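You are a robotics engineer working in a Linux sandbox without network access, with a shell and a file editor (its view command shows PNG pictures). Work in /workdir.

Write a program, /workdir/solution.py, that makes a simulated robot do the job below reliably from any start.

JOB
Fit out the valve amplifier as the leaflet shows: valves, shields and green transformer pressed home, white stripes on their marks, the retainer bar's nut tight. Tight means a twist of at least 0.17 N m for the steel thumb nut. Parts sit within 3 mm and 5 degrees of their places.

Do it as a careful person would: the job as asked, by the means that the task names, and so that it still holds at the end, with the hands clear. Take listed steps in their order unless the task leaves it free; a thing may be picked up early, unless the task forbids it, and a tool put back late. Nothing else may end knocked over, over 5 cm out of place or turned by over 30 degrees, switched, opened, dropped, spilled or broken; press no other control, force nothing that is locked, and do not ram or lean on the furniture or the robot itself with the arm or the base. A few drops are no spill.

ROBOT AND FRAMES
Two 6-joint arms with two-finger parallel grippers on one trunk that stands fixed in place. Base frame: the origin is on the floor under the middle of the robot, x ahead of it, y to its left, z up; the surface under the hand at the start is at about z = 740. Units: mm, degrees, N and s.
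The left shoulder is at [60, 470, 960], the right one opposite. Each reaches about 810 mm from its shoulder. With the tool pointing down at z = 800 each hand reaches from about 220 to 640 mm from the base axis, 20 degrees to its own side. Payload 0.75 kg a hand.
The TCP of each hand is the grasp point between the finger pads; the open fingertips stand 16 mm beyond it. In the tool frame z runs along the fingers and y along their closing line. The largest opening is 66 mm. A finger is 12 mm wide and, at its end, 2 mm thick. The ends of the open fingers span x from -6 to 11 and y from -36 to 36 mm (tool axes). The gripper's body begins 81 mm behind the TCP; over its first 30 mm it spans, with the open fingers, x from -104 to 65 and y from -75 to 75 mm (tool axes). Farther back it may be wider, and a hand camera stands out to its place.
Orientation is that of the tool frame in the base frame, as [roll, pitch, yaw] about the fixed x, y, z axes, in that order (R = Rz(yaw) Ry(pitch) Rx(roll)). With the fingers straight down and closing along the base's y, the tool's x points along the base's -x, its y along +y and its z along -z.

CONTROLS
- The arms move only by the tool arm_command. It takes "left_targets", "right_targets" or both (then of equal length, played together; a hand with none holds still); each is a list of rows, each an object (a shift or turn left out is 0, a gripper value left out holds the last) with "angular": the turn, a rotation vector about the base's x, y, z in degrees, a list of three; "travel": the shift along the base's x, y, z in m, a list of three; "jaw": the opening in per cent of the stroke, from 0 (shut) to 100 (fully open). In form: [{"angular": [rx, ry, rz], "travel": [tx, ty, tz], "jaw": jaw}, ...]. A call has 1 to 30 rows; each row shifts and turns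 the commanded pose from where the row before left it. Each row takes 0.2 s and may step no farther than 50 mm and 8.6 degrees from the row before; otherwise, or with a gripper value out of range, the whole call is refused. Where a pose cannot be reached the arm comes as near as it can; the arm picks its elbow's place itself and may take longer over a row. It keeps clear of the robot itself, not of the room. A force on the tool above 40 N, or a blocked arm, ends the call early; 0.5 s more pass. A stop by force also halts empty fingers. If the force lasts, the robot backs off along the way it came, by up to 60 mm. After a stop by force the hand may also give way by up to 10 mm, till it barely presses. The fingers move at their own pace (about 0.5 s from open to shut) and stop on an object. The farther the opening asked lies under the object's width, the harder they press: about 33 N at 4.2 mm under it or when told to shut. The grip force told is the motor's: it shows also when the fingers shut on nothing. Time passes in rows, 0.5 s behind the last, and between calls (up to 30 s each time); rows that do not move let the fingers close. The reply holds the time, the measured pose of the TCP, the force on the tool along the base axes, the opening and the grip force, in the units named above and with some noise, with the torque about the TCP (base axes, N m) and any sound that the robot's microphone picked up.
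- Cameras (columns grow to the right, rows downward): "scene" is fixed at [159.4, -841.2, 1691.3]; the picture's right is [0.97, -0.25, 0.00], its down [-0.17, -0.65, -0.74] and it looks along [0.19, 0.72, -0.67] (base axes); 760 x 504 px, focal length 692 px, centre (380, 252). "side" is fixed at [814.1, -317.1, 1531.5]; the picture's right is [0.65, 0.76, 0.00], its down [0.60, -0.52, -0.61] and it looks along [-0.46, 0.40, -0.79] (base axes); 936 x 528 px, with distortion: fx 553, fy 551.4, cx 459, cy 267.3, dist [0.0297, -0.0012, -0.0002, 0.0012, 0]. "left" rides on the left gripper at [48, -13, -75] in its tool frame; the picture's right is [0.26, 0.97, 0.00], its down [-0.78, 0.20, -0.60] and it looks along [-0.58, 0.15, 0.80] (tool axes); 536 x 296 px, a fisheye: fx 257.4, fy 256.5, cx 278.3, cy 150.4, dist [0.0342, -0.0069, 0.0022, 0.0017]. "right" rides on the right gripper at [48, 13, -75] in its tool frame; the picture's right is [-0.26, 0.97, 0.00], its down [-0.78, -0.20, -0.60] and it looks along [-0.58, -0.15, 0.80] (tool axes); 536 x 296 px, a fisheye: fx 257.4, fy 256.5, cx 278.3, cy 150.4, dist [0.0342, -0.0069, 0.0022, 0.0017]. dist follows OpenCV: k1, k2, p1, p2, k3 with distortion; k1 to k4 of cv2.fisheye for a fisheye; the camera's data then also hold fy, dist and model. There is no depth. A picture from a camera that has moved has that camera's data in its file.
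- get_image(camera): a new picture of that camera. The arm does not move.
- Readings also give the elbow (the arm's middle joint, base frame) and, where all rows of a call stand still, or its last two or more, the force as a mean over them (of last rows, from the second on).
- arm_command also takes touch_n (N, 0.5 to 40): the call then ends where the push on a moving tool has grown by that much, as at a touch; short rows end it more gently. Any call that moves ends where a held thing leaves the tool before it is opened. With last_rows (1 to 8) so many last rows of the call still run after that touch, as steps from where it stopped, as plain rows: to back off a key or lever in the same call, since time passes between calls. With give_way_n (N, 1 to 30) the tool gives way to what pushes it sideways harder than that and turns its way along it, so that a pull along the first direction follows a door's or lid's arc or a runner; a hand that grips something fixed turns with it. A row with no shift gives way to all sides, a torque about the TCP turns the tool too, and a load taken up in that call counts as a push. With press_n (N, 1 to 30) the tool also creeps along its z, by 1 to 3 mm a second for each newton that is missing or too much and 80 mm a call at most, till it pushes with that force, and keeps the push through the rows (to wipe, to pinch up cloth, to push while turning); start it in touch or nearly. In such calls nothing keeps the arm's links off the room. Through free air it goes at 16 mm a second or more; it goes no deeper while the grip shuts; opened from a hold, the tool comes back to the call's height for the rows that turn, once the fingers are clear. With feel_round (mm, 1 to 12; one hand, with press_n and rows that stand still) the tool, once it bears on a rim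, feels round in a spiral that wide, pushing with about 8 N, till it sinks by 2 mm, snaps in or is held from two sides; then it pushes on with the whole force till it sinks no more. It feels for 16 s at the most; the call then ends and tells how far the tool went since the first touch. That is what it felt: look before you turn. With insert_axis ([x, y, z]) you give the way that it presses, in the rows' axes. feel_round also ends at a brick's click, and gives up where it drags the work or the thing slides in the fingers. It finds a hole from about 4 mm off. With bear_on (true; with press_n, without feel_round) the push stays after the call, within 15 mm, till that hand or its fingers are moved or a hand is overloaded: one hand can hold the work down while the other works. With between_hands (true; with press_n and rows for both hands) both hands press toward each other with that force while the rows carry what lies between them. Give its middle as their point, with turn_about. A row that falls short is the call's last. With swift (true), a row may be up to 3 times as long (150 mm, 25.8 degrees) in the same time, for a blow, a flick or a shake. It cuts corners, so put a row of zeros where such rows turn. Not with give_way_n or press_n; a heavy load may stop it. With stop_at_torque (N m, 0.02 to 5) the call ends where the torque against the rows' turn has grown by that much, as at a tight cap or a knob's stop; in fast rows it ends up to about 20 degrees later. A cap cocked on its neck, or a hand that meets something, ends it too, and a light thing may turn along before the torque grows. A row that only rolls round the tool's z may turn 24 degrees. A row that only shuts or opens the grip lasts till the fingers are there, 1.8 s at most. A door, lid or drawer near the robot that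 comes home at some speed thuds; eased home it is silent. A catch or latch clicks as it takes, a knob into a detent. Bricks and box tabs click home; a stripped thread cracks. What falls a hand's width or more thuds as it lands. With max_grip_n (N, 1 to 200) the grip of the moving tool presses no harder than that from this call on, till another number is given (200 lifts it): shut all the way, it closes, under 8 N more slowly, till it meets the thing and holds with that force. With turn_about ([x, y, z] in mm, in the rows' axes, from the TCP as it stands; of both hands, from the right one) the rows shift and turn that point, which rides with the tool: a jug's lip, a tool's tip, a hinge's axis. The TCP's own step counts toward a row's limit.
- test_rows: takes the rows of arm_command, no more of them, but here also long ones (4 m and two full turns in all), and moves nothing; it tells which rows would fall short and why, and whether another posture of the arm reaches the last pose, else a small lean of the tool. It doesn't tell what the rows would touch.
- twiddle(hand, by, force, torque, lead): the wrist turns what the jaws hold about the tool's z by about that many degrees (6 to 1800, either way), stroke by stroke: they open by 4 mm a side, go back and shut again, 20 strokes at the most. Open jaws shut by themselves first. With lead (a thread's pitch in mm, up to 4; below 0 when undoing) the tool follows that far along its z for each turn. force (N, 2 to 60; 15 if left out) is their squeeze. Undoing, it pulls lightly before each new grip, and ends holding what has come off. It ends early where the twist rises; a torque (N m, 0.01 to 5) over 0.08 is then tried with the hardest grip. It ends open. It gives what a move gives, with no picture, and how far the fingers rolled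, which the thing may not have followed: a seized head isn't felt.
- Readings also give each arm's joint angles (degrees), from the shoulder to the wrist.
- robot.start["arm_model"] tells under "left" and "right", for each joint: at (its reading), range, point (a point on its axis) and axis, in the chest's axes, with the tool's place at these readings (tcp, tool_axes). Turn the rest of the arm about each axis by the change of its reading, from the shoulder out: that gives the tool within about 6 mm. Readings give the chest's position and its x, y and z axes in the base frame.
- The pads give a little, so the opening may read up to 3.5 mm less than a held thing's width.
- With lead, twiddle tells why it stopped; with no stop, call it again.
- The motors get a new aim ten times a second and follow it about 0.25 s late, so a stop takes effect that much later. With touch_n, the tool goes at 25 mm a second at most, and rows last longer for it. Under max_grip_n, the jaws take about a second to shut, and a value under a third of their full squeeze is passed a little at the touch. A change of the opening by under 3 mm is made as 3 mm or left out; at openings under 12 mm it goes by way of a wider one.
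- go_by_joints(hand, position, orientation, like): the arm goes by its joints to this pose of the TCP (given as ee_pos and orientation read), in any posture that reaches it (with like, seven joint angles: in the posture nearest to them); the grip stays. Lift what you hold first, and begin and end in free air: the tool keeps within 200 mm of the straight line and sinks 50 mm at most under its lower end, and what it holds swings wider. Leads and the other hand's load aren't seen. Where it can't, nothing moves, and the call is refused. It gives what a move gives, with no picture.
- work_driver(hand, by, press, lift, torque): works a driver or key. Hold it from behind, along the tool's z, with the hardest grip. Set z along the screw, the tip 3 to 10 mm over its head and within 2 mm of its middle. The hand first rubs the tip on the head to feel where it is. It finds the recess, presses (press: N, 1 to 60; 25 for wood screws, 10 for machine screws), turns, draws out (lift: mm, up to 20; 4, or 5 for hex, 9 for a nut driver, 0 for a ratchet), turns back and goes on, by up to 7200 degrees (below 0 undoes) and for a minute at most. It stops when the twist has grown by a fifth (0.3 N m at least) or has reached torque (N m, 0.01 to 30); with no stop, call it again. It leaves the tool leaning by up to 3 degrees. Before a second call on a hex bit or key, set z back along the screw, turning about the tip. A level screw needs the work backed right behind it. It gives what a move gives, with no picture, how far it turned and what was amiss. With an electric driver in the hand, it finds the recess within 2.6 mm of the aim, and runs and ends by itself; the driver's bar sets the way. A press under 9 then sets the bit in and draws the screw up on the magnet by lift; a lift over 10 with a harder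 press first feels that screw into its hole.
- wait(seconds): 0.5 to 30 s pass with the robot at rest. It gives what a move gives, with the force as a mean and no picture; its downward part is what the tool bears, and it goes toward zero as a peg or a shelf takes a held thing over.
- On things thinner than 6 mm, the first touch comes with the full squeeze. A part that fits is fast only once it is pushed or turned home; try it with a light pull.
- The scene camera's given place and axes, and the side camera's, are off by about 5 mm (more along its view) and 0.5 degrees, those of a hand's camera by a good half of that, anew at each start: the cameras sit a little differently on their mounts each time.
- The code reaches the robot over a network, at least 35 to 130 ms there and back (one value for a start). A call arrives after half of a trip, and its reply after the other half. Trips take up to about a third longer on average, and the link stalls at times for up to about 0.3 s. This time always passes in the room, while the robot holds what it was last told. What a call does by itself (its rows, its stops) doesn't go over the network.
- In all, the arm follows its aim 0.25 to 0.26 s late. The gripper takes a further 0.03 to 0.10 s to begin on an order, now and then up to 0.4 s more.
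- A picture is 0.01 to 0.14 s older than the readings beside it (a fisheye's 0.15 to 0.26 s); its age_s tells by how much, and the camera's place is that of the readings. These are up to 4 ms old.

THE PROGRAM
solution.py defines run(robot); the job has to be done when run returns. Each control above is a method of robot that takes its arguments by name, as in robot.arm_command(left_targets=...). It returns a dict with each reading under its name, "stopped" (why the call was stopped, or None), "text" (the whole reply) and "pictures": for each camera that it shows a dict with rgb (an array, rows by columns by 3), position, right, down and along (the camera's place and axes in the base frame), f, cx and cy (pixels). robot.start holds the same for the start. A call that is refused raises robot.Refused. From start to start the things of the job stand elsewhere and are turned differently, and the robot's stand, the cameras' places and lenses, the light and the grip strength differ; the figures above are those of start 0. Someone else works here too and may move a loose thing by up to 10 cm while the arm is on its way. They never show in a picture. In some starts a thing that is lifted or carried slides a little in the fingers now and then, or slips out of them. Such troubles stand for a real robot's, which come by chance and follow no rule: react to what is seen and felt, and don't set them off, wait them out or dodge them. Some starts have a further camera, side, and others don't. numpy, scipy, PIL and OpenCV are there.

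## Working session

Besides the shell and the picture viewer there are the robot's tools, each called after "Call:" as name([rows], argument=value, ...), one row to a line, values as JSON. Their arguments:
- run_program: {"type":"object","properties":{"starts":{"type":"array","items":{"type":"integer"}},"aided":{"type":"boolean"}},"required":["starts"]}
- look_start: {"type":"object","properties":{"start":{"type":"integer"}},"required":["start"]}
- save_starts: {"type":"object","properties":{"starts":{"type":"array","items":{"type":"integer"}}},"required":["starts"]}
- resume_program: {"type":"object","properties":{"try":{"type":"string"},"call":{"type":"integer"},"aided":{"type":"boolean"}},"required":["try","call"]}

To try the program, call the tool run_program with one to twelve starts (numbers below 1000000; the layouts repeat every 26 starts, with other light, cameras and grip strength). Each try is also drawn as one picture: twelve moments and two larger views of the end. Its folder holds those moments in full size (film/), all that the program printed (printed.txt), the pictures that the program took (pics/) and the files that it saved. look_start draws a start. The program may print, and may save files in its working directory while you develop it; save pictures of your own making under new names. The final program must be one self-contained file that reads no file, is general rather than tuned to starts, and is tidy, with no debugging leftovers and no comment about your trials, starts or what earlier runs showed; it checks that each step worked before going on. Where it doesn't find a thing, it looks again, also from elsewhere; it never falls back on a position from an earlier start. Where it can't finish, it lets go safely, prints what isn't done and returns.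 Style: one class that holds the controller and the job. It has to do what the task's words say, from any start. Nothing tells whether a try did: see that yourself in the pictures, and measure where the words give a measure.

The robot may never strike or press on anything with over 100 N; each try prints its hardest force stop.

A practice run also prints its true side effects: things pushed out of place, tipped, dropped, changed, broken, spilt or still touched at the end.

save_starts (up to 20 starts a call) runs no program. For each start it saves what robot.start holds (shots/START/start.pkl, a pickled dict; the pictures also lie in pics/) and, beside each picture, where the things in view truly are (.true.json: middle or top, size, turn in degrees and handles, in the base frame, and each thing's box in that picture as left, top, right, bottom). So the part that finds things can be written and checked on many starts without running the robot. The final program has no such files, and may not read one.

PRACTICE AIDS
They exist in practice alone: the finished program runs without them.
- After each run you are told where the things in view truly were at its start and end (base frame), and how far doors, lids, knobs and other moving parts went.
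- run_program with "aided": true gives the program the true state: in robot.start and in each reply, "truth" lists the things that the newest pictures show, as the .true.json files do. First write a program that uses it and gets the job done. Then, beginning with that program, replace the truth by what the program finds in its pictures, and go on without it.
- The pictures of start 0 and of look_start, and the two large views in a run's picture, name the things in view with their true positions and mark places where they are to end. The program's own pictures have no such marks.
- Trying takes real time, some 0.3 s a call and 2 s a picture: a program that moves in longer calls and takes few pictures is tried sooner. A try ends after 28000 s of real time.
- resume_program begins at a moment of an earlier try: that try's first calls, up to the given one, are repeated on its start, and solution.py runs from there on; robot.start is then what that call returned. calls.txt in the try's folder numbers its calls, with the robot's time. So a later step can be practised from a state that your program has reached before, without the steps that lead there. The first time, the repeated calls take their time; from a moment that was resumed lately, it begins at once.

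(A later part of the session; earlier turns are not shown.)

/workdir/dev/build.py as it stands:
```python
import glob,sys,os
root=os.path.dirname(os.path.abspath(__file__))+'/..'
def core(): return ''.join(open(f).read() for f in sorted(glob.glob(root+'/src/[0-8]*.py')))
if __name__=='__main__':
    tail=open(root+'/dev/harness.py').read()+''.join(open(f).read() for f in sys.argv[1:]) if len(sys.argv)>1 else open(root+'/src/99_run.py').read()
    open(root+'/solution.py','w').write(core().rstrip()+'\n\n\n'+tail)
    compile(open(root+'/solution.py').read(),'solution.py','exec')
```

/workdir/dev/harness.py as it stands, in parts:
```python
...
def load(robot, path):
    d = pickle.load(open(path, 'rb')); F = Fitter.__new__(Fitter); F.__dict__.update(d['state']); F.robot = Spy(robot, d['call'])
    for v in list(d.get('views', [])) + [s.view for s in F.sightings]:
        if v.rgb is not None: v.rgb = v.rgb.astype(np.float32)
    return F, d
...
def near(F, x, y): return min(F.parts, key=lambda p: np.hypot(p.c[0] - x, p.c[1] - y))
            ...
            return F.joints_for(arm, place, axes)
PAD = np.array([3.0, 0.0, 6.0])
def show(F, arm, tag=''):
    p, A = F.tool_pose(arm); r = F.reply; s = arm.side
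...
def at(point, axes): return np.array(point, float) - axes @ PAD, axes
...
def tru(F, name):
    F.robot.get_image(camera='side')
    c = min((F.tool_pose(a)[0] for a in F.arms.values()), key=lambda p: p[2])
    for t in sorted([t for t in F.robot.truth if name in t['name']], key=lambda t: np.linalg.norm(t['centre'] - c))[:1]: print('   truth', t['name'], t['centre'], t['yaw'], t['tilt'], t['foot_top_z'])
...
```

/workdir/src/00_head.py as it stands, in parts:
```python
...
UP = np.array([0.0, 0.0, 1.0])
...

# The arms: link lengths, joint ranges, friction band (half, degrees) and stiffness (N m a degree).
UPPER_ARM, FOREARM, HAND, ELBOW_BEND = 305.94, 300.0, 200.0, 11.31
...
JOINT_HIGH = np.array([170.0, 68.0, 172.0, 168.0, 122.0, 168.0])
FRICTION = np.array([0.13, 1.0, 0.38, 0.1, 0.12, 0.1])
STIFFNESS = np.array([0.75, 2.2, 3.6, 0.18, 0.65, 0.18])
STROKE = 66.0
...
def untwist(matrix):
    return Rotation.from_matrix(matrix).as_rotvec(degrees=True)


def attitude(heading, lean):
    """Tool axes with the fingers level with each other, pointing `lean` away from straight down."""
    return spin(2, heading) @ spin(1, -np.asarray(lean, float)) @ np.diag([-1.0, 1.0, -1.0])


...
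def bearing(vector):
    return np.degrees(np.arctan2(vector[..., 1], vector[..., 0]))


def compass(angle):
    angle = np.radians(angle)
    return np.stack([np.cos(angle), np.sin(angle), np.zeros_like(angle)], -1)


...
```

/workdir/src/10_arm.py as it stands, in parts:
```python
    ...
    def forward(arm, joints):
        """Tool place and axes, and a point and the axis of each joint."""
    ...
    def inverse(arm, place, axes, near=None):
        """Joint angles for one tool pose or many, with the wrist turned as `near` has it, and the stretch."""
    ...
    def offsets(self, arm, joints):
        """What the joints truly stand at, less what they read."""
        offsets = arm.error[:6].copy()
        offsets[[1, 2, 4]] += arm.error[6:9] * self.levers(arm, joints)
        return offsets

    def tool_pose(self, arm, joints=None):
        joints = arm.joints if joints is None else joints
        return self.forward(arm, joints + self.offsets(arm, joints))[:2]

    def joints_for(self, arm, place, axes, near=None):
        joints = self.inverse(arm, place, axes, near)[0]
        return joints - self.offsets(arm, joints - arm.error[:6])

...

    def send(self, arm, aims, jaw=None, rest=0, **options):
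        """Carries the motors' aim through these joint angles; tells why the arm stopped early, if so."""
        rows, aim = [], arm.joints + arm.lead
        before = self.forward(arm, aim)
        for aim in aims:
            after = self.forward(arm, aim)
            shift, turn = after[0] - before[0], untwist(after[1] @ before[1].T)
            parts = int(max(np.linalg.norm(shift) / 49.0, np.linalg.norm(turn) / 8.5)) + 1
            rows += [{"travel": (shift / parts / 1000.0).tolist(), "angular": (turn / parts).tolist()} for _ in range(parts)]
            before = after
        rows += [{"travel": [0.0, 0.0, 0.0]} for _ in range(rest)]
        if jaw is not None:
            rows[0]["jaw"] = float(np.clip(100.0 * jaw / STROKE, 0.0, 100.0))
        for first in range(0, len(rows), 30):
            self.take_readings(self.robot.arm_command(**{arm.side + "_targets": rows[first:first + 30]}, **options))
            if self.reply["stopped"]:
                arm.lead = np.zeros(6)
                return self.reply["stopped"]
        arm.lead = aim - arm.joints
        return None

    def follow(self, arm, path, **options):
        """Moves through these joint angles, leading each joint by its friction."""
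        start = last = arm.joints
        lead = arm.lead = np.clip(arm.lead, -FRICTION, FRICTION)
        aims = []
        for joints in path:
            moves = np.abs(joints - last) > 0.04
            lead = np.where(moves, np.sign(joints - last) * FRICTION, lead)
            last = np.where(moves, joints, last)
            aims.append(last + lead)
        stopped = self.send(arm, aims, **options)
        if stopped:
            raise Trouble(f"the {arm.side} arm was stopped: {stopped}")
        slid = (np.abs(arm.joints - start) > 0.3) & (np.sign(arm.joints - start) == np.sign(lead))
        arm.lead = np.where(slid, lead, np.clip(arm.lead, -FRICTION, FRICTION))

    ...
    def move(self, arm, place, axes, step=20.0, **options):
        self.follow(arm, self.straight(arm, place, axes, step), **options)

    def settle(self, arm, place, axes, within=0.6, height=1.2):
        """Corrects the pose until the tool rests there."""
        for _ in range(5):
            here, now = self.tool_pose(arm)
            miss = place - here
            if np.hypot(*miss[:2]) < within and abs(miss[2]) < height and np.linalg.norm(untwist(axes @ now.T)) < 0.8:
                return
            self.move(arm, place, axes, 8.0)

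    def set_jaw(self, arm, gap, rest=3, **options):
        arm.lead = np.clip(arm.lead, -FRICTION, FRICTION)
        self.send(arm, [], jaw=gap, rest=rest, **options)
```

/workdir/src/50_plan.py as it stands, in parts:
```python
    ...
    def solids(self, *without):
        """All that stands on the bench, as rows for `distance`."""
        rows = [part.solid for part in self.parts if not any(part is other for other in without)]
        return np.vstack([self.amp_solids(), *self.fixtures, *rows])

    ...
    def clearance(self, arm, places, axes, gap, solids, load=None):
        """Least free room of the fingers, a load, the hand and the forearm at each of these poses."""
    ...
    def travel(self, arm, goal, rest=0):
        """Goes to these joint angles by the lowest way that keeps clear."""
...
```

```bash
cd /workdir; python3 - <<'E'
p='src/00_head.py'; s=open(p).read()
s=s.replace("FRICTION = np.array([0.13, 1.0, 0.38, 0.1, 0.12, 0.1])","FRICTION = np.array([0.14, 1.02, 0.41, 0.17, 0.18, 0.17])")
s=s.replace("STIFFNESS = np.array([0.75, 2.2, 3.6, 0.18, 0.65, 0.18])","STIFFNESS = np.array([2.5, 3.0, 6.0, 0.6, 0.8, 0.5])\nSAG = np.array([0.0, 2.06, 0.57, 3.0, 2.6, 0.0])\nPAD = np.array([3.0, 0.0, 6.0])")
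s=s.replace("# The arms: link lengths, joint ranges, friction band (half, degrees) and stiffness (N m a degree).","# The arms: link lengths, joint ranges, friction band (half, degrees), stiffness (N m a degree),\n# sag (degrees for each m of the hand's lever) and the middle of the pads in the tool frame.")
open(p,'w').write(s)
p='src/10_arm.py'; s=open(p).read()
s=s.replace('''    def send(self''','''    def commanded(self, arm, aim):
        """The pose to ask for, so that the joints aim at these angles in spite of their sag."""
        place, axes, points, directions = self.forward(arm, aim)
        sag = -SAG * np.cross(directions, place - 80.0 * axes[:, 2] - points)[:, 2] / 1000.0
        sag[1] -= 1.78 * np.cross(directions[1], points[2] - points[1])[2] / 1000.0
        return self.forward(arm, aim - sag)[:2]

    def send(self''')
s=s.replace("before = self.forward(arm, aim)\n","before = self.commanded(arm, aim)\n").replace("after = self.forward(arm, aim)\n","after = self.commanded(arm, aim)\n")
s=s.replace("moves = np.abs(joints - last) > 0.04","moves = np.abs(joints - last) > (0.02, 0.06, 0.06, 0.06, 0.06, 0.1)")
i=s.index("    def settle"); j=s.index("    def set_jaw")
s=s[:i]+'''    def pad(self, arm):
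        place, axes = self.tool_pose(arm)
        return place + axes @ PAD

    def nudge(self, arm, point, shift, rest=1):
        """Shifts a point of the hand a little, with the sticky elbow held still."""
        _, _, points, directions = self.forward(arm, arm.joints + self.offsets(arm, arm.joints))
        slopes = np.radians(np.cross(directions, point - points).T) * (1, 1, 0, 1, 1, 0)
        change = np.linalg.solve(slopes.T @ slopes + np.diag([0.05, 0.05, 1, 0.2, 0.05, 1]), slopes.T @ shift)
        self.follow(arm, [arm.joints + change], rest=rest)

    def settle(self, arm, point, goal, within=0.5, height=1.5):
        """Brings a point, given in the tool frame, to rest at a goal."""
        for _ in range(7):
            place, axes = self.tool_pose(arm)
            miss = goal - place - axes @ point
            if np.hypot(*miss[:2]) < within and abs(miss[2]) < height:
                return
            if np.linalg.norm(miss) > 5.0:
                self.move(arm, place + miss, axes, 8.0, rest=2)
            else:
                self.nudge(arm, goal, miss * (1, 1, abs(miss[2]) > 0.7 * height))

'''+s[j:]
open(p,'w').write(s)
p='dev/harness.py'; s=open(p).read()
s=s.replace("PAD = np.array([3.0, 0.0, 6.0])\n","")
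open(p,'w').write(s)
E
cat > dev/e4.py <<'E'
def run(robot):
    F, d = load(robot, '/workdir/runs/008_start0/close.pkl'); arm = F.arms['right']; rng = np.random.default_rng(1)
    for k in range(10):
        while True:
            s = np.array([rng.uniform(280, 620), rng.uniform(-350, 60), rng.uniform(860, 930)]); A = attitude(bearing(s - arm.shoulder) + rng.uniform(-50, 50), rng.uniform(0, 50))
            j, st = F.inverse(arm, s, A)
            if 400 < st < 580 and abs(j[4]) > 10 and F.clearance(arm, s - 20 * UP, A, 66, F.solids()) > 10: break
        F.travel(arm, F.joints_for(arm, *at(s + 25 * UP, A)), rest=2); e0 = F.pad(arm) - s - 25 * UP
        F.move(arm, *at(s, A), rest=2); e1 = F.pad(arm) - s; n = F.robot.n
        F.settle(arm, PAD, s); e2 = F.pad(arm) - s; n = F.robot.n - n; o = untwist(F.tool_pose(arm)[1] @ A.T)
        F.nudge(arm, s, -4 * UP); e3 = F.pad(arm) - s
        F.nudge(arm, s, -4 * UP); e4 = F.pad(arm) - s
        print(j.round(), int(st), 'arr', e0.round(1), 'mv', e1.round(1), n, e2.round(1), o.round(1), 'dn', e3.round(1), e4.round(1))
E
python3 dev/build.py dev/e4.py
```

```text
(no output)
```

Call:
resume_program(try="008_start0", call=91)

```text
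start 0: the program ran to its end; ended at 261 s after 75 calls; force stops 0; side effects: none; picture: runs/016_start0/film.png
truly, at the start (base frame, mm): valve amplifier middle [461.0, 57.0, 822.0], turned -93.0 degrees; retainer bar middle [317.0, -125.0, 756.0], turned -80.0 degrees; large valve middle [610.0, -66.0, 787.0], turned -35.0 degrees; large valve middle [622.0, -154.0, 787.0], turned 85.0 degrees; small valve middle [604.0, -13.0, 768.0], turned -164.0 degrees; small valve middle [271.0, -24.0, 768.0], turned -52.0 degrees; small valve middle [561.0, -206.0, 768.0], turned 65.0 degrees; green transformer middle [393.0, -161.0, 781.0], turned -65.0 degrees; valve shield middle [309.0, 85.0, 773.0], turned 87.0 degrees; valve shield middle [326.0, 140.0, 773.0], turned -177.0 degrees; valve shield middle [342.0, 202.0, 773.0], turned 31.0 degrees; steel thumb nut middle [263.0, 230.0, 747.0], turned -92.0 degrees; orange block middle [410.0, 263.0, 765.0], turned -94.0 degrees; short cream block middle [330.0, 263.0, 752.0], turned -90.0 degrees; wooden rest middle [317.0, -125.0, 746.0], turned 10.0 degrees; teal block middle [410.0, 337.0, 777.0], turned -98.0 degrees
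truly, at the end (base frame, mm): valve amplifier middle [461.0, 57.0, 822.0], turned -93.0 degrees; retainer bar middle [317.0, -125.0, 756.0], turned -80.0 degrees; large valve middle [610.0, -66.0, 787.0], turned -35.0 degrees; large valve middle [622.0, -154.0, 787.0], turned 85.0 degrees; small valve middle [604.0, -13.0, 768.0], turned -164.0 degrees; small valve middle [271.0, -24.0, 768.0], turned -52.0 degrees; small valve middle [561.0, -206.0, 768.0], turned 65.0 degrees; green transformer middle [393.0, -161.0, 781.0], turned -65.0 degrees; valve shield middle [309.0, 85.0, 773.0], turned 87.0 degrees; valve shield middle [326.0, 140.0, 773.0], turned -177.0 degrees; valve shield middle [342.0, 202.0, 773.0], turned 31.0 degrees; steel thumb nut middle [304.0, 170.0, 747.0], turned -92.0 degrees; valve rack middle [468.0, -131.0, 751.0], turned -90.0 degrees; mixer faceplate middle [465.0, -325.0, 751.0], turned -88.0 degrees; wooden rest middle [317.0, -125.0, 746.0], turned 10.0 degrees; teal block middle [410.0, 337.0, 777.0], turned -98.0 degrees
[ 33.  43.  60.   9.  65. -34.] 552 arr [-0.4 -1.1  1. ] mv [-0.2  0.2  0.9] 0 [-0.2  0.2  0.9] [-0.1  0.5 -0. ] dn [-0.3  0.6 -4.4] [-0.7  0.6 -7.9]
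[  12.   28.   95.   61.   49. -102.] 449 arr [ 1.5  0.1 -1.4] mv [-0.5 -0.2  0.4] 1 [-0.3 -0.1  0. ] [-0.1 -0.2  0.1] dn [-1.7  0.3 -5.2] [ -2.4   0.5 -10.2]
[ 47.  33.  91. -64.  35.  93.] 464 arr [1.6 1.1 2. ] mv [-0.6 -1.   0.4] 3 [ 0.2 -0.2 -0.5] [ 0.2 -0.1  0.5] dn [ 0.1 -0.8 -3.9] [ 0.4 -0.5 -6.8]
[14. 41. 58. -0. 77.  4.] 555 arr [-0.8 -1.2 -1.5] mv [-1.2  0.5 -0.6] 5 [-0.1  0.3  1.4] [ 0.4 -0.1  0.1] dn [-0.1 -0.1 -0.7] [ 0.2 -0.1 -3.2]
[ 53.  40.  69. -33.  37.  51.] 530 arr [-1.4  0.2  0.6] mv [ 2.1 -0.9  0.4] 5 [ 0.3 -0.1 -0.4] [-0.2  0.   0.2] dn [ 1.1  0.7 -1. ] [ 1.5  1.7 -5.5]
[ 51.  20. 102. -50.  38.  81.] 425 arr [-0.4 -1.5 -3.1] mv [-1.8  1.8 -1.7] 7 [0.5 0.7 1.4] [ 0.3 -0.1  0.5] dn [ 0.1  1.5 -3.9] [ 0.9  2.1 -5.5]
[ 56.  26.  83.  20.  55. -53.] 492 arr [-0.8  1.4  0.5] mv [-0.8 -1.3  0.1] 1 [ 0.1  0.  -1.2] [ 0.1 -0.1 -0.2] dn [-0.3 -0.5 -5.2] [ -0.4  -0.9 -11.1]
[64. 28. 88. -5. 49. 17.] 476 arr [ 1.3 -0.3 -0.6] mv [-0.8 -0.2  1.4] 4 [-0.1  0.3 -1.3] [ 0.5  0.3 -0. ] dn [-0.6  0.3 -4.3] [-0.7  0.5 -6.7]
[ 27.  27.  86. -12.  60.  59.] 481 arr [-2.2  0.1  0.4] mv [-1.4  1.2 -2.3] 6 [ 0.2 -0.1  1.3] [ 0.3 -0.6  0.1] dn [ 1.3 -0.1 -0.3] [ 0.3 -0.5 -5.4]
[ 30.  18. 103.  30.  23. -42.] 422 arr [-0.4 -0.4 -0.5] mv [-1.4  1.2 -0.3] 3 [ 0.3  0.  -0.1] [ 0.2 -0.3 -0.1] dn [-0.1 -0.2 -4.9] [-0.1  1.  -7.4]
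```

```bash
cd /workdir; cat >> dev/harness.py <<'E'
def slopes_of(F, arm, point):
    _, _, pts, dirs = F.forward(arm, arm.joints + F.offsets(arm, arm.joints))
    return np.radians(np.cross(dirs, point - pts).T)
def fine_change(F, arm, point, shift):
    S = slopes_of(F, arm, point) * (1, 1, 0, 1, 1, 0)
    return np.linalg.solve(S.T @ S + np.diag([0.05, 0.05, 1, 0.2, 0.05, 1]), S.T @ shift)
def bear(F, arm, point, base, force):
    tq = np.degrees(slopes_of(F, arm, point)).T @ (-UP * force) / 1000
    return base + tq / STIFFNESS + FRICTION * (0, 1, 0, 0, 0, 0)
E
cat > dev/e4.py <<'E'
def run(robot):
    F, d = load(robot, '/workdir/runs/009_start0/near.pkl'); arm = F.arms['right']
    h = 31.3; s = np.array([412.5, 30.3, 803.7]); G = s + UP * h
    F.set_jaw(arm, 0, max_grip_n=200)
    for r, a in ((0, 0), (1, 0), (1.5, 120), (2, 240), (2, 50), (2.5, 160), (3, 300), (3.5, 60), (4, 200)):
        g = G + r * compass(np.array(float(a)))
        F.settle(arm, PAD, g + UP * 2.5); e = F.pad(arm) - G
        base = arm.joints + fine_change(F, arm, s, g - F.pad(arm) - 1.5 * UP)
        F.follow(arm, [base], rest=1); e1 = F.pad(arm) - G
        F.send(arm, [bear(F, arm, s, base, 2.)], rest=2); e2 = F.pad(arm) - G; out = [e, e1, e2]
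        k = 0
        while F.pad(arm)[2] > G[2] - 2.5 and k < 9:
            aims = []
            for u in np.arange(4 * k, 4 * k + 4) + 1:
                ch = fine_change(F, arm, s, (1.5 + u / 12 * 1.2) * compass(np.array(u * 30.)))
                aims.append(bear(F, arm, s, base, 2.5) + ch + np.sign(ch) * FRICTION * (1, 0, 0, 1, 1, 0) * .7)
            F.send(arm, aims); k += 1; out.append(F.pad(arm) - G)
        print(r, a, *[o.round(1) for o in out])
        F.send(arm, [arm.joints]); F.nudge(arm, s, UP * (G[2] + 4 - F.pad(arm)[2]))
    tru(F, 'small')
E
python3 dev/build.py dev/e4.py
```

```text
(no output)
```

Call:
resume_program(try="009_start0", call=114, aided=true)

```text
start 0: the program ran to its end; ended at 298 s after 111 calls; force stops 0; side effects: va small1 is still touched; picture: runs/017_start0/film.png
truly, at the start (base frame, mm): valve amplifier middle [461.0, 57.0, 822.0], turned -93.0 degrees; retainer bar middle [317.0, -125.0, 756.0], turned -80.0 degrees; large valve middle [610.0, -66.0, 787.0], turned -35.0 degrees; large valve middle [622.0, -154.0, 787.0], turned 85.0 degrees; small valve middle [604.0, -13.0, 768.0], turned -164.0 degrees; small valve middle [271.0, -24.0, 768.0], turned -52.0 degrees; small valve middle [561.0, -206.0, 768.0], turned 65.0 degrees; green transformer middle [393.0, -161.0, 781.0], turned -65.0 degrees; valve shield middle [309.0, 85.0, 773.0], turned 87.0 degrees; valve shield middle [326.0, 140.0, 773.0], turned -177.0 degrees; valve shield middle [342.0, 202.0, 773.0], turned 31.0 degrees; steel thumb nut middle [263.0, 230.0, 747.0], turned -92.0 degrees; orange block middle [410.0, 263.0, 765.0], turned -94.0 degrees; short cream block middle [330.0, 263.0, 752.0], turned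 -90.0 degrees; wooden rest middle [317.0, -125.0, 746.0], turned 10.0 degrees; teal block middle [410.0, 337.0, 777.0], turned -98.0 degrees
truly, at the end (base frame, mm): valve amplifier middle [461.0, 57.0, 822.0], turned -93.0 degrees; retainer bar middle [317.0, -125.0, 756.0], turned -80.0 degrees; large valve middle [610.0, -66.0, 787.0], turned -35.0 degrees; large valve middle [622.0, -154.0, 787.0], turned 85.0 degrees; small valve middle [604.0, -13.0, 768.0], turned -164.0 degrees; small valve middle [414.0, 29.0, 831.0], turned -50.0 degrees; small valve middle [561.0, -206.0, 768.0], turned 65.0 degrees; green transformer middle [393.0, -161.0, 781.0], turned -65.0 degrees; valve shield middle [309.0, 85.0, 773.0], turned 87.0 degrees; valve shield middle [326.0, 140.0, 773.0], turned -177.0 degrees; valve shield middle [342.0, 202.0, 773.0], turned 31.0 degrees; steel thumb nut middle [304.0, 170.0, 747.0], turned -92.0 degrees; valve rack middle [468.0, -131.0, 751.0], turned -90.0 degrees; wooden rest middle [317.0, -125.0, 746.0], turned 10.0 degrees; orange block middle [410.0, 263.0, 765.0], turned -94.0 degrees; orange block middle [490.0, 263.0, 765.0], turned -88.0 degrees
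0 0 [ 0.  -0.   3.9] [ 0.9  0.5 -0.4] [-0.1  0.9 -2.3] [-0.2  1.4 -5.5]
1 0 [ 1.4 -0.1  3.4] [3.  2.1 4. ] [2.2 1.3 0.2] [2.  1.8 0.2] [1.6 1.  0.2] [-0.4  0.9 -4.8]
1.5 120 [1.4 1.9 4.5] [0.2 1.6 0.5] [-0.8  0.3 -4.2]
2 240 [-0.6 -2.8  2.7] [-0.3 -2.1  0.1] [ 0.3 -1.1  0.3] [-1.   0.4 -4.7]
2 50 [1.3 1.8 4. ] [ 1.2  1.8 -0. ] [ 1.2  2.2 -0.1] [1.1 3.4 0.1] [ 0.3  2.5 -0.1] [-0.1  0.9 -5.5]
2.5 160 [-2.6  1.   2.3] [-2.7  0.2  0.3] [-2.   1.1 -0.9] [-1.3  0.5 -1.8] [-1.4  0.2 -1.5] [-1.2  0.3 -1.7] [-1.   1.  -5.6]
3 300 [ 1.8 -2.9  3.1] [ 1.9 -2.5  0.2] [ 1.7 -2.   0. ] [ 0.6 -1.   0. ] [-0.  -2.3 -0.1] [ 2.1 -1.8  0.1] [ 2.2 -0.6  0.1] [ 0.  -2.6 -0. ] [ 2.4 -2.8  0. ] [ 2.2 -0.2  0.2] [-1.7 -1.7 -0.3] [-0.4 -0.2 -1.9]
3.5 60 [1.4 2.9 2.1] [1.8 5.  1.7] [1.  3.2 0.2] [1.8 4.5 0.2] [ 0.8  3.2 -0.1] [4.2 4.  0.3] [5.2 5.4 0.4] [2.9 3.3 0.1] [6.7 4.2 0.6] [5.1 6.  0.6] [2.  3.3 0.1] [7.2 3.1 0.3]
4 200 [-4.3 -1.5  3.7] [-2.5  1.3  4.8] [-3.  -1.1 -0.3] [-2.3 -0.9 -1.2] [-3.4 -2.5 -0.8] [-2.3 -1.8 -4.3]
   truth small valve [414.0, 29.0, 831.0] -50.0 7 [802.0, 861.0]
```

```bash
cd /workdir; ls; ls src dev runs; wc -l src/* dev/*.py; cat src/00_head* src/05_init* src/10_arm*
```

```text
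dev
pics
runs
shots
solution.py
src
start0
dev:
V.pkl
V2.pkl
ba1.py
ba2.py
ba3.py
ba_amp.py
base.py
build.py
cam.py
e1.py
e2.py
e3.py
e4.py
fr.py
fr2.py
fr3.py
harness.py
lib.py
mont.py
ortho.py
plot.py
reach.py
sag.py
survey.py
survey.txt
sweep.py
t_amp.py
tips.py
tips2.py
v1.png
v2.png
views.py

runs:
002_start1
004_start0
005_start0
006_start0
006_start1
007_start0
007_start1
007_start4
007_start6
008_start0
009_start0
010_start0
011_start0
012_start0
013_start0
014_start0
015_start0
016_start0
017_start0

src:
00_head.py
05_init.py
10_arm.py
20_see.py
30_amp.py
40_survey.py
50_plan.py
   91 src/00_head.py
   12 src/05_init.py
  163 src/10_arm.py
  150 src/20_see.py
  185 src/30_amp.py
   49 src/40_survey.py
   88 src/50_plan.py
   50 dev/ba1.py
   37 dev/ba2.py
   37 dev/ba3.py
   43 dev/ba_amp.py
   59 dev/base.py
    7 dev/build.py
   25 dev/cam.py
    7 dev/e1.py
   13 dev/e2.py
   22 dev/e3.py
   20 dev/e4.py
   20 dev/fr.py
   17 dev/fr2.py
   13 dev/fr3.py
   81 dev/harness.py
   37 dev/lib.py
   14 dev/mont.py
   26 dev/ortho.py
   14 dev/plot.py
   15 dev/reach.py
   29 dev/sag.py
   11 dev/survey.py
   24 dev/sweep.py
   24 dev/t_amp.py
   19 dev/tips.py
   50 dev/tips2.py
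    4 dev/views.py
 1456 total
"""Fits out the valve amplifier with two soft arms and their hand cameras.

Lengths are in mm, angles in degrees.  The arms are calibrated on the amplifier
itself, and all places are kept in that calibrated frame.
"""
from types import SimpleNamespace as Record

import cv2
import numpy as np
from scipy.spatial.transform import Rotation

SIDES = ("left", "right")
UP = np.array([0.0, 0.0, 1.0])
TABLE = 740.0

# The arms: link lengths, joint ranges, friction band (half, degrees), stiffness (N m a degree),
# sag (degrees for each m of the hand's lever) and the middle of the pads in the tool frame.
UPPER_ARM, FOREARM, HAND, ELBOW_BEND = 305.94, 300.0, 200.0, 11.31
JOINT_LOW = np.array([-170.0, -100.0, 20.0, -168.0, -100.0, -168.0])
JOINT_HIGH = np.array([170.0, 68.0, 172.0, 168.0, 122.0, 168.0])
FRICTION = np.array([0.14, 1.02, 0.41, 0.17, 0.18, 0.17])
STIFFNESS = np.array([2.5, 3.0, 6.0, 0.6, 0.8, 0.5])
SAG = np.array([0.0, 2.06, 0.57, 3.0, 2.6, 0.0])
PAD = np.array([3.0, 0.0, 6.0])
STROKE = 66.0

# Outline of a fingertip as its camera sees it, in tool axes, y from the pad.
FINGER_OUTLINE = np.array([[13.7, 14.45, -12.0], [7.7, 3.45, 16.0], [7.7, 0.0, 16.0], [-1.5, 0.0, 16.0], [-14.6, 3.6, -20.0]])
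# Cross sections of a finger: z, x from and to, y from and to.
FINGER_SECTIONS = np.array([[16, -2, 10, 0, 2], [0, -8, 12, 1, 8], [-20, -17, 17, 3, 18], [-45, -27, 29, 5, 25], [-66, -20, 20, 6, 25]], float)
# The rest of the hand as boxes: x, y and z from and to.
HAND_BOXES = [(-20, 20, -76, 76, -95, -68), (-38, 20, -27, 27, -130, -95), (-112, -55, -30, 30, -130, -90), (-55, -38, -20, 20, -130, -105),
              (20, 62, -24, 24, -92, -70), (-30, 30, -30, 30, -215, -130)]

# The amplifier in its own frame: x along the rows of sockets, the marks point to -y.
DECK, DECK_HALF, RIM = 790.0, np.array([111.7, 74.5]), 802.0
SOCKETS = {"green": [(80.0, -41.0)], "large": [(74.0, 41.0), (0.0, 41.0)], "small": [(26.0, -41.0), (-26.0, -41.0), (-78.0, -41.0)]}
RINGS = {"green": (9.8, 17.5), "large": (9.8, 17.5), "small": (6.3, 11.7)}
POST, POST_SHOULDER, POST_TOP = (37.0, 41.0), 884.0, 905.0
MAINS, MAINS_HALF, MAINS_TOP = (-77.0, 41.0), (31.0, 28.0), 850.0


class Trouble(Exception):
    """A step did not work out; the message says which."""


def spin(axis, angle):
    """Rotation matrix about the x (0), y (1) or z (2) axis; angle may be an array."""
    angle = np.radians(angle)
    i, j = (axis + 1) % 3, (axis + 2) % 3
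    matrix = np.zeros(np.shape(angle) + (3, 3))
    matrix[..., axis, axis] = 1.0
    matrix[..., i, i] = matrix[..., j, j] = np.cos(angle)
    matrix[..., j, i] = np.sin(angle)
    matrix[..., i, j] = -np.sin(angle)
    return matrix


def twist(vector):
    return cv2.Rodrigues(np.radians(np.asarray(vector, float)))[0]


def untwist(matrix):
    return Rotation.from_matrix(matrix).as_rotvec(degrees=True)


def attitude(heading, lean):
    """Tool axes with the fingers level with each other, pointing `lean` away from straight down."""
    return spin(2, heading) @ spin(1, -np.asarray(lean, float)) @ np.diag([-1.0, 1.0, -1.0])


def wrap(angle):
    return (angle + 180.0) % 360.0 - 180.0


def unit(vectors):
    return vectors / (np.linalg.norm(vectors, axis=-1, keepdims=True) + 1e-12)


def bearing(vector):
    return np.degrees(np.arctan2(vector[..., 1], vector[..., 0]))


def compass(angle):
    angle = np.radians(angle)
    return np.stack([np.cos(angle), np.sin(angle), np.zeros_like(angle)], -1)


class Fitter:
    """The controller and the job."""

    def __init__(self, robot):
        self.robot = robot
        self.arms = {side: self.make_arm(side) for side in SIDES}
        self.take_readings(robot.start)
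        self.middle = 0.0
        self.amp = None
        self.sightings = []
        self.parts, self.fixtures, self.back = [], [], 700.0
        self.body = self.body_cloud()
        for arm in self.arms.values():
            arm.grey = np.full(3, 140.0, np.float32)

    # ---------------------------------------------------------------- kinematics

    def make_arm(self, side):
        return Record(side=side, sign=-1.0 if side == "left" else 1.0,
                      shoulder=np.array([60.0, 470.0 if side == "left" else -470.0, 960.0]),
                      error=np.zeros(15), mount=None, tips=[], lead=np.zeros(6), joints=None, gap=STROKE, holds=None)

    @staticmethod
    def forward(arm, joints):
        """Tool place and axes, and a point and the axis of each joint."""
        axes, place, points, directions = np.eye(3), arm.shoulder, [], []
        links = ((0, 0, 0), (60.0, 0, 300.0), (0, 0, FOREARM), (0, 0, 0), (0, 0, 0), (0, 0, HAND))
        for angle, axis, link in zip(joints, (2, 1, 1, 2, 1, 2), links):
            sign = arm.sign if axis == 2 else 1.0
            points.append(place)
            directions.append(sign * axes[:, axis])
            axes = axes @ spin(axis, sign * angle)
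            place = place + axes @ link
        return place, axes, np.array(points), np.array(directions)

    @staticmethod
    def inverse(arm, place, axes, near=None):
        """Joint angles for one tool pose or many, with the wrist turned as `near` has it, and the stretch."""
        wrist = place - axes[..., 2] * HAND - arm.shoulder
        stretch = np.linalg.norm(wrist, axis=-1)
        span = np.minimum(stretch, UPPER_ARM + FOREARM - 0.01)
        lift = np.degrees(np.arccos((UPPER_ARM ** 2 + span ** 2 - FOREARM ** 2) / (2 * UPPER_ARM * span)))
        bend = np.degrees(np.arccos((span ** 2 - UPPER_ARM ** 2 - FOREARM ** 2) / (2 * UPPER_ARM * FOREARM)))
        shoulder = np.degrees(np.arccos(wrist[..., 2] / stretch)) - lift - ELBOW_BEND
        elbow = bend + ELBOW_BEND
        rest = np.swapaxes(spin(2, bearing(wrist)) @ spin(1, shoulder + elbow), -1, -2) @ axes
        roll = arm.sign * bearing(rest[..., 2])
        pitch = np.degrees(np.arccos(np.clip(rest[..., 2, 2], -1, 1)))
        turn = arm.sign * np.degrees(np.arctan2(rest[..., 2, 1], -rest[..., 2, 0]))
        flip = np.abs(wrap(roll - (0.0 if near is None else near[3]))) > (135.0 if near is None else 90.0)
        joints = [arm.sign * bearing(wrist), shoulder, elbow, wrap(roll + 180 * flip), np.where(flip, -pitch, pitch), wrap(turn + 180 * flip)]
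        return np.stack(joints, -1), stretch

    def levers(self, arm, joints):
        """How far the weight of the hand bears on the shoulder, elbow and wrist, in m beyond the usual."""
        place, _, points, directions = self.forward(arm, joints)
        lever = -np.cross(directions, place - points)[:, 2] / 1000.0
        return lever[[1, 2, 4]] - (0.55, 0.35, 0.08)

    def offsets(self, arm, joints):
        """What the joints truly stand at, less what they read."""
        offsets = arm.error[:6].copy()
        offsets[[1, 2, 4]] += arm.error[6:9] * self.levers(arm, joints)
        return offsets

    def tool_pose(self, arm, joints=None):
        joints = arm.joints if joints is None else joints
        return self.forward(arm, joints + self.offsets(arm, joints))[:2]

    def joints_for(self, arm, place, axes, near=None):
        joints = self.inverse(arm, place, axes, near)[0]
        return joints - self.offsets(arm, joints - arm.error[:6])

    # ---------------------------------------------------------------- motion

    def take_readings(self, reply):
        for arm in self.arms.values():
            read = np.delete(np.array(reply[arm.side + "_joint angles"], float), 2)
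            axes = Rotation.from_euler("xyz", reply[arm.side + "_orientation"], degrees=True).as_matrix()
            fine = self.inverse(arm, np.array(reply[arm.side + "_ee_pos"], float), axes, read)[0]
            arm.joints = fine if np.abs(fine - read).max() < 2.0 else read
            arm.gap = reply[arm.side + "_gripper_width"]
        self.reply = reply

    def commanded(self, arm, aim):
        """The pose to ask for, so that the joints aim at these angles in spite of their sag."""
        place, axes, points, directions = self.forward(arm, aim)
        sag = -SAG * np.cross(directions, place - 80.0 * axes[:, 2] - points)[:, 2] / 1000.0
        sag[1] -= 1.78 * np.cross(directions[1], points[2] - points[1])[2] / 1000.0
        return self.forward(arm, aim - sag)[:2]

    def send(self, arm, aims, jaw=None, rest=0, **options):
        """Carries the motors' aim through these joint angles; tells why the arm stopped early, if so."""
        rows, aim = [], arm.joints + arm.lead
        before = self.commanded(arm, aim)
        for aim in aims:
            after = self.commanded(arm, aim)
            shift, turn = after[0] - before[0], untwist(after[1] @ before[1].T)
            parts = int(max(np.linalg.norm(shift) / 49.0, np.linalg.norm(turn) / 8.5)) + 1
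            rows += [{"travel": (shift / parts / 1000.0).tolist(), "angular": (turn / parts).tolist()} for _ in range(parts)]
            before = after
        rows += [{"travel": [0.0, 0.0, 0.0]} for _ in range(rest)]
        if jaw is not None:
            rows[0]["jaw"] = float(np.clip(100.0 * jaw / STROKE, 0.0, 100.0))
        for first in range(0, len(rows), 30):
            self.take_readings(self.robot.arm_command(**{arm.side + "_targets": rows[first:first + 30]}, **options))
            if self.reply["stopped"]:
                arm.lead = np.zeros(6)
                return self.reply["stopped"]
        arm.lead = aim - arm.joints
        return None

    def follow(self, arm, path, **options):
        """Moves through these joint angles, leading each joint by its friction."""
        start = last = arm.joints
        lead = arm.lead = np.clip(arm.lead, -FRICTION, FRICTION)
        aims = []
        for joints in path:
            moves = np.abs(joints - last) > (0.02, 0.06, 0.06, 0.06, 0.06, 0.1)
            lead = np.where(moves, np.sign(joints - last) * FRICTION, lead)
            last = np.where(moves, joints, last)
            aims.append(last + lead)
        stopped = self.send(arm, aims, **options)
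        if stopped:
            raise Trouble(f"the {arm.side} arm was stopped: {stopped}")
        slid = (np.abs(arm.joints - start) > 0.3) & (np.sign(arm.joints - start) == np.sign(lead))
        arm.lead = np.where(slid, lead, np.clip(arm.lead, -FRICTION, FRICTION))

    def straight(self, arm, place, axes, step=20.0, start=None):
        """Joint angles along a straight line of the tool."""
        joints = arm.joints if start is None else start
        here, now = self.tool_pose(arm, joints)
        turn = untwist(axes @ now.T)
        count = int(max(np.linalg.norm(place - here) / step, np.linalg.norm(turn) / 6.0)) + 1
        path = []
        for share in np.arange(1, count + 1) / count:
            joints = self.joints_for(arm, here + share * (place - here), twist(share * turn) @ now, joints)
            path.append(joints)
        return path

    def swing(self, arm, goal, start=None):
        """Joint angles from here to a goal, all joints together, easing in and out."""
        start = arm.joints if start is None else start
        way = np.linalg.norm(self.forward(arm, goal)[0] - self.forward(arm, start)[0])
        count = int(max(way / 35.0, np.max(np.abs(goal - start) / (5, 5, 7, 10, 7, 9)))) + 2
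        shares = np.arange(1, count + 1) / count
        return [start + (goal - start) * share for share in shares - 0.06 * np.sin(2 * np.pi * shares)]

    def move(self, arm, place, axes, step=20.0, **options):
        self.follow(arm, self.straight(arm, place, axes, step), **options)

    def pad(self, arm):
        place, axes = self.tool_pose(arm)
        return place + axes @ PAD

    def nudge(self, arm, point, shift, rest=1):
        """Shifts a point of the hand a little, with the sticky elbow held still."""
        _, _, points, directions = self.forward(arm, arm.joints + self.offsets(arm, arm.joints))
        slopes = np.radians(np.cross(directions, point - points).T) * (1, 1, 0, 1, 1, 0)
        change = np.linalg.solve(slopes.T @ slopes + np.diag([0.05, 0.05, 1, 0.2, 0.05, 1]), slopes.T @ shift)
        self.follow(arm, [arm.joints + change], rest=rest)

    def settle(self, arm, point, goal, within=0.5, height=1.5):
        """Brings a point, given in the tool frame, to rest at a goal."""
        for _ in range(7):
            place, axes = self.tool_pose(arm)
            miss = goal - place - axes @ point
            if np.hypot(*miss[:2]) < within and abs(miss[2]) < height:
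                return
            if np.linalg.norm(miss) > 5.0:
                self.move(arm, place + miss, axes, 8.0, rest=2)
            else:
                self.nudge(arm, goal, miss * (1, 1, abs(miss[2]) > 0.7 * height))

    def set_jaw(self, arm, gap, rest=3, **options):
        arm.lead = np.clip(arm.lead, -FRICTION, FRICTION)
        self.send(arm, [], jaw=gap, rest=rest, **options)
```

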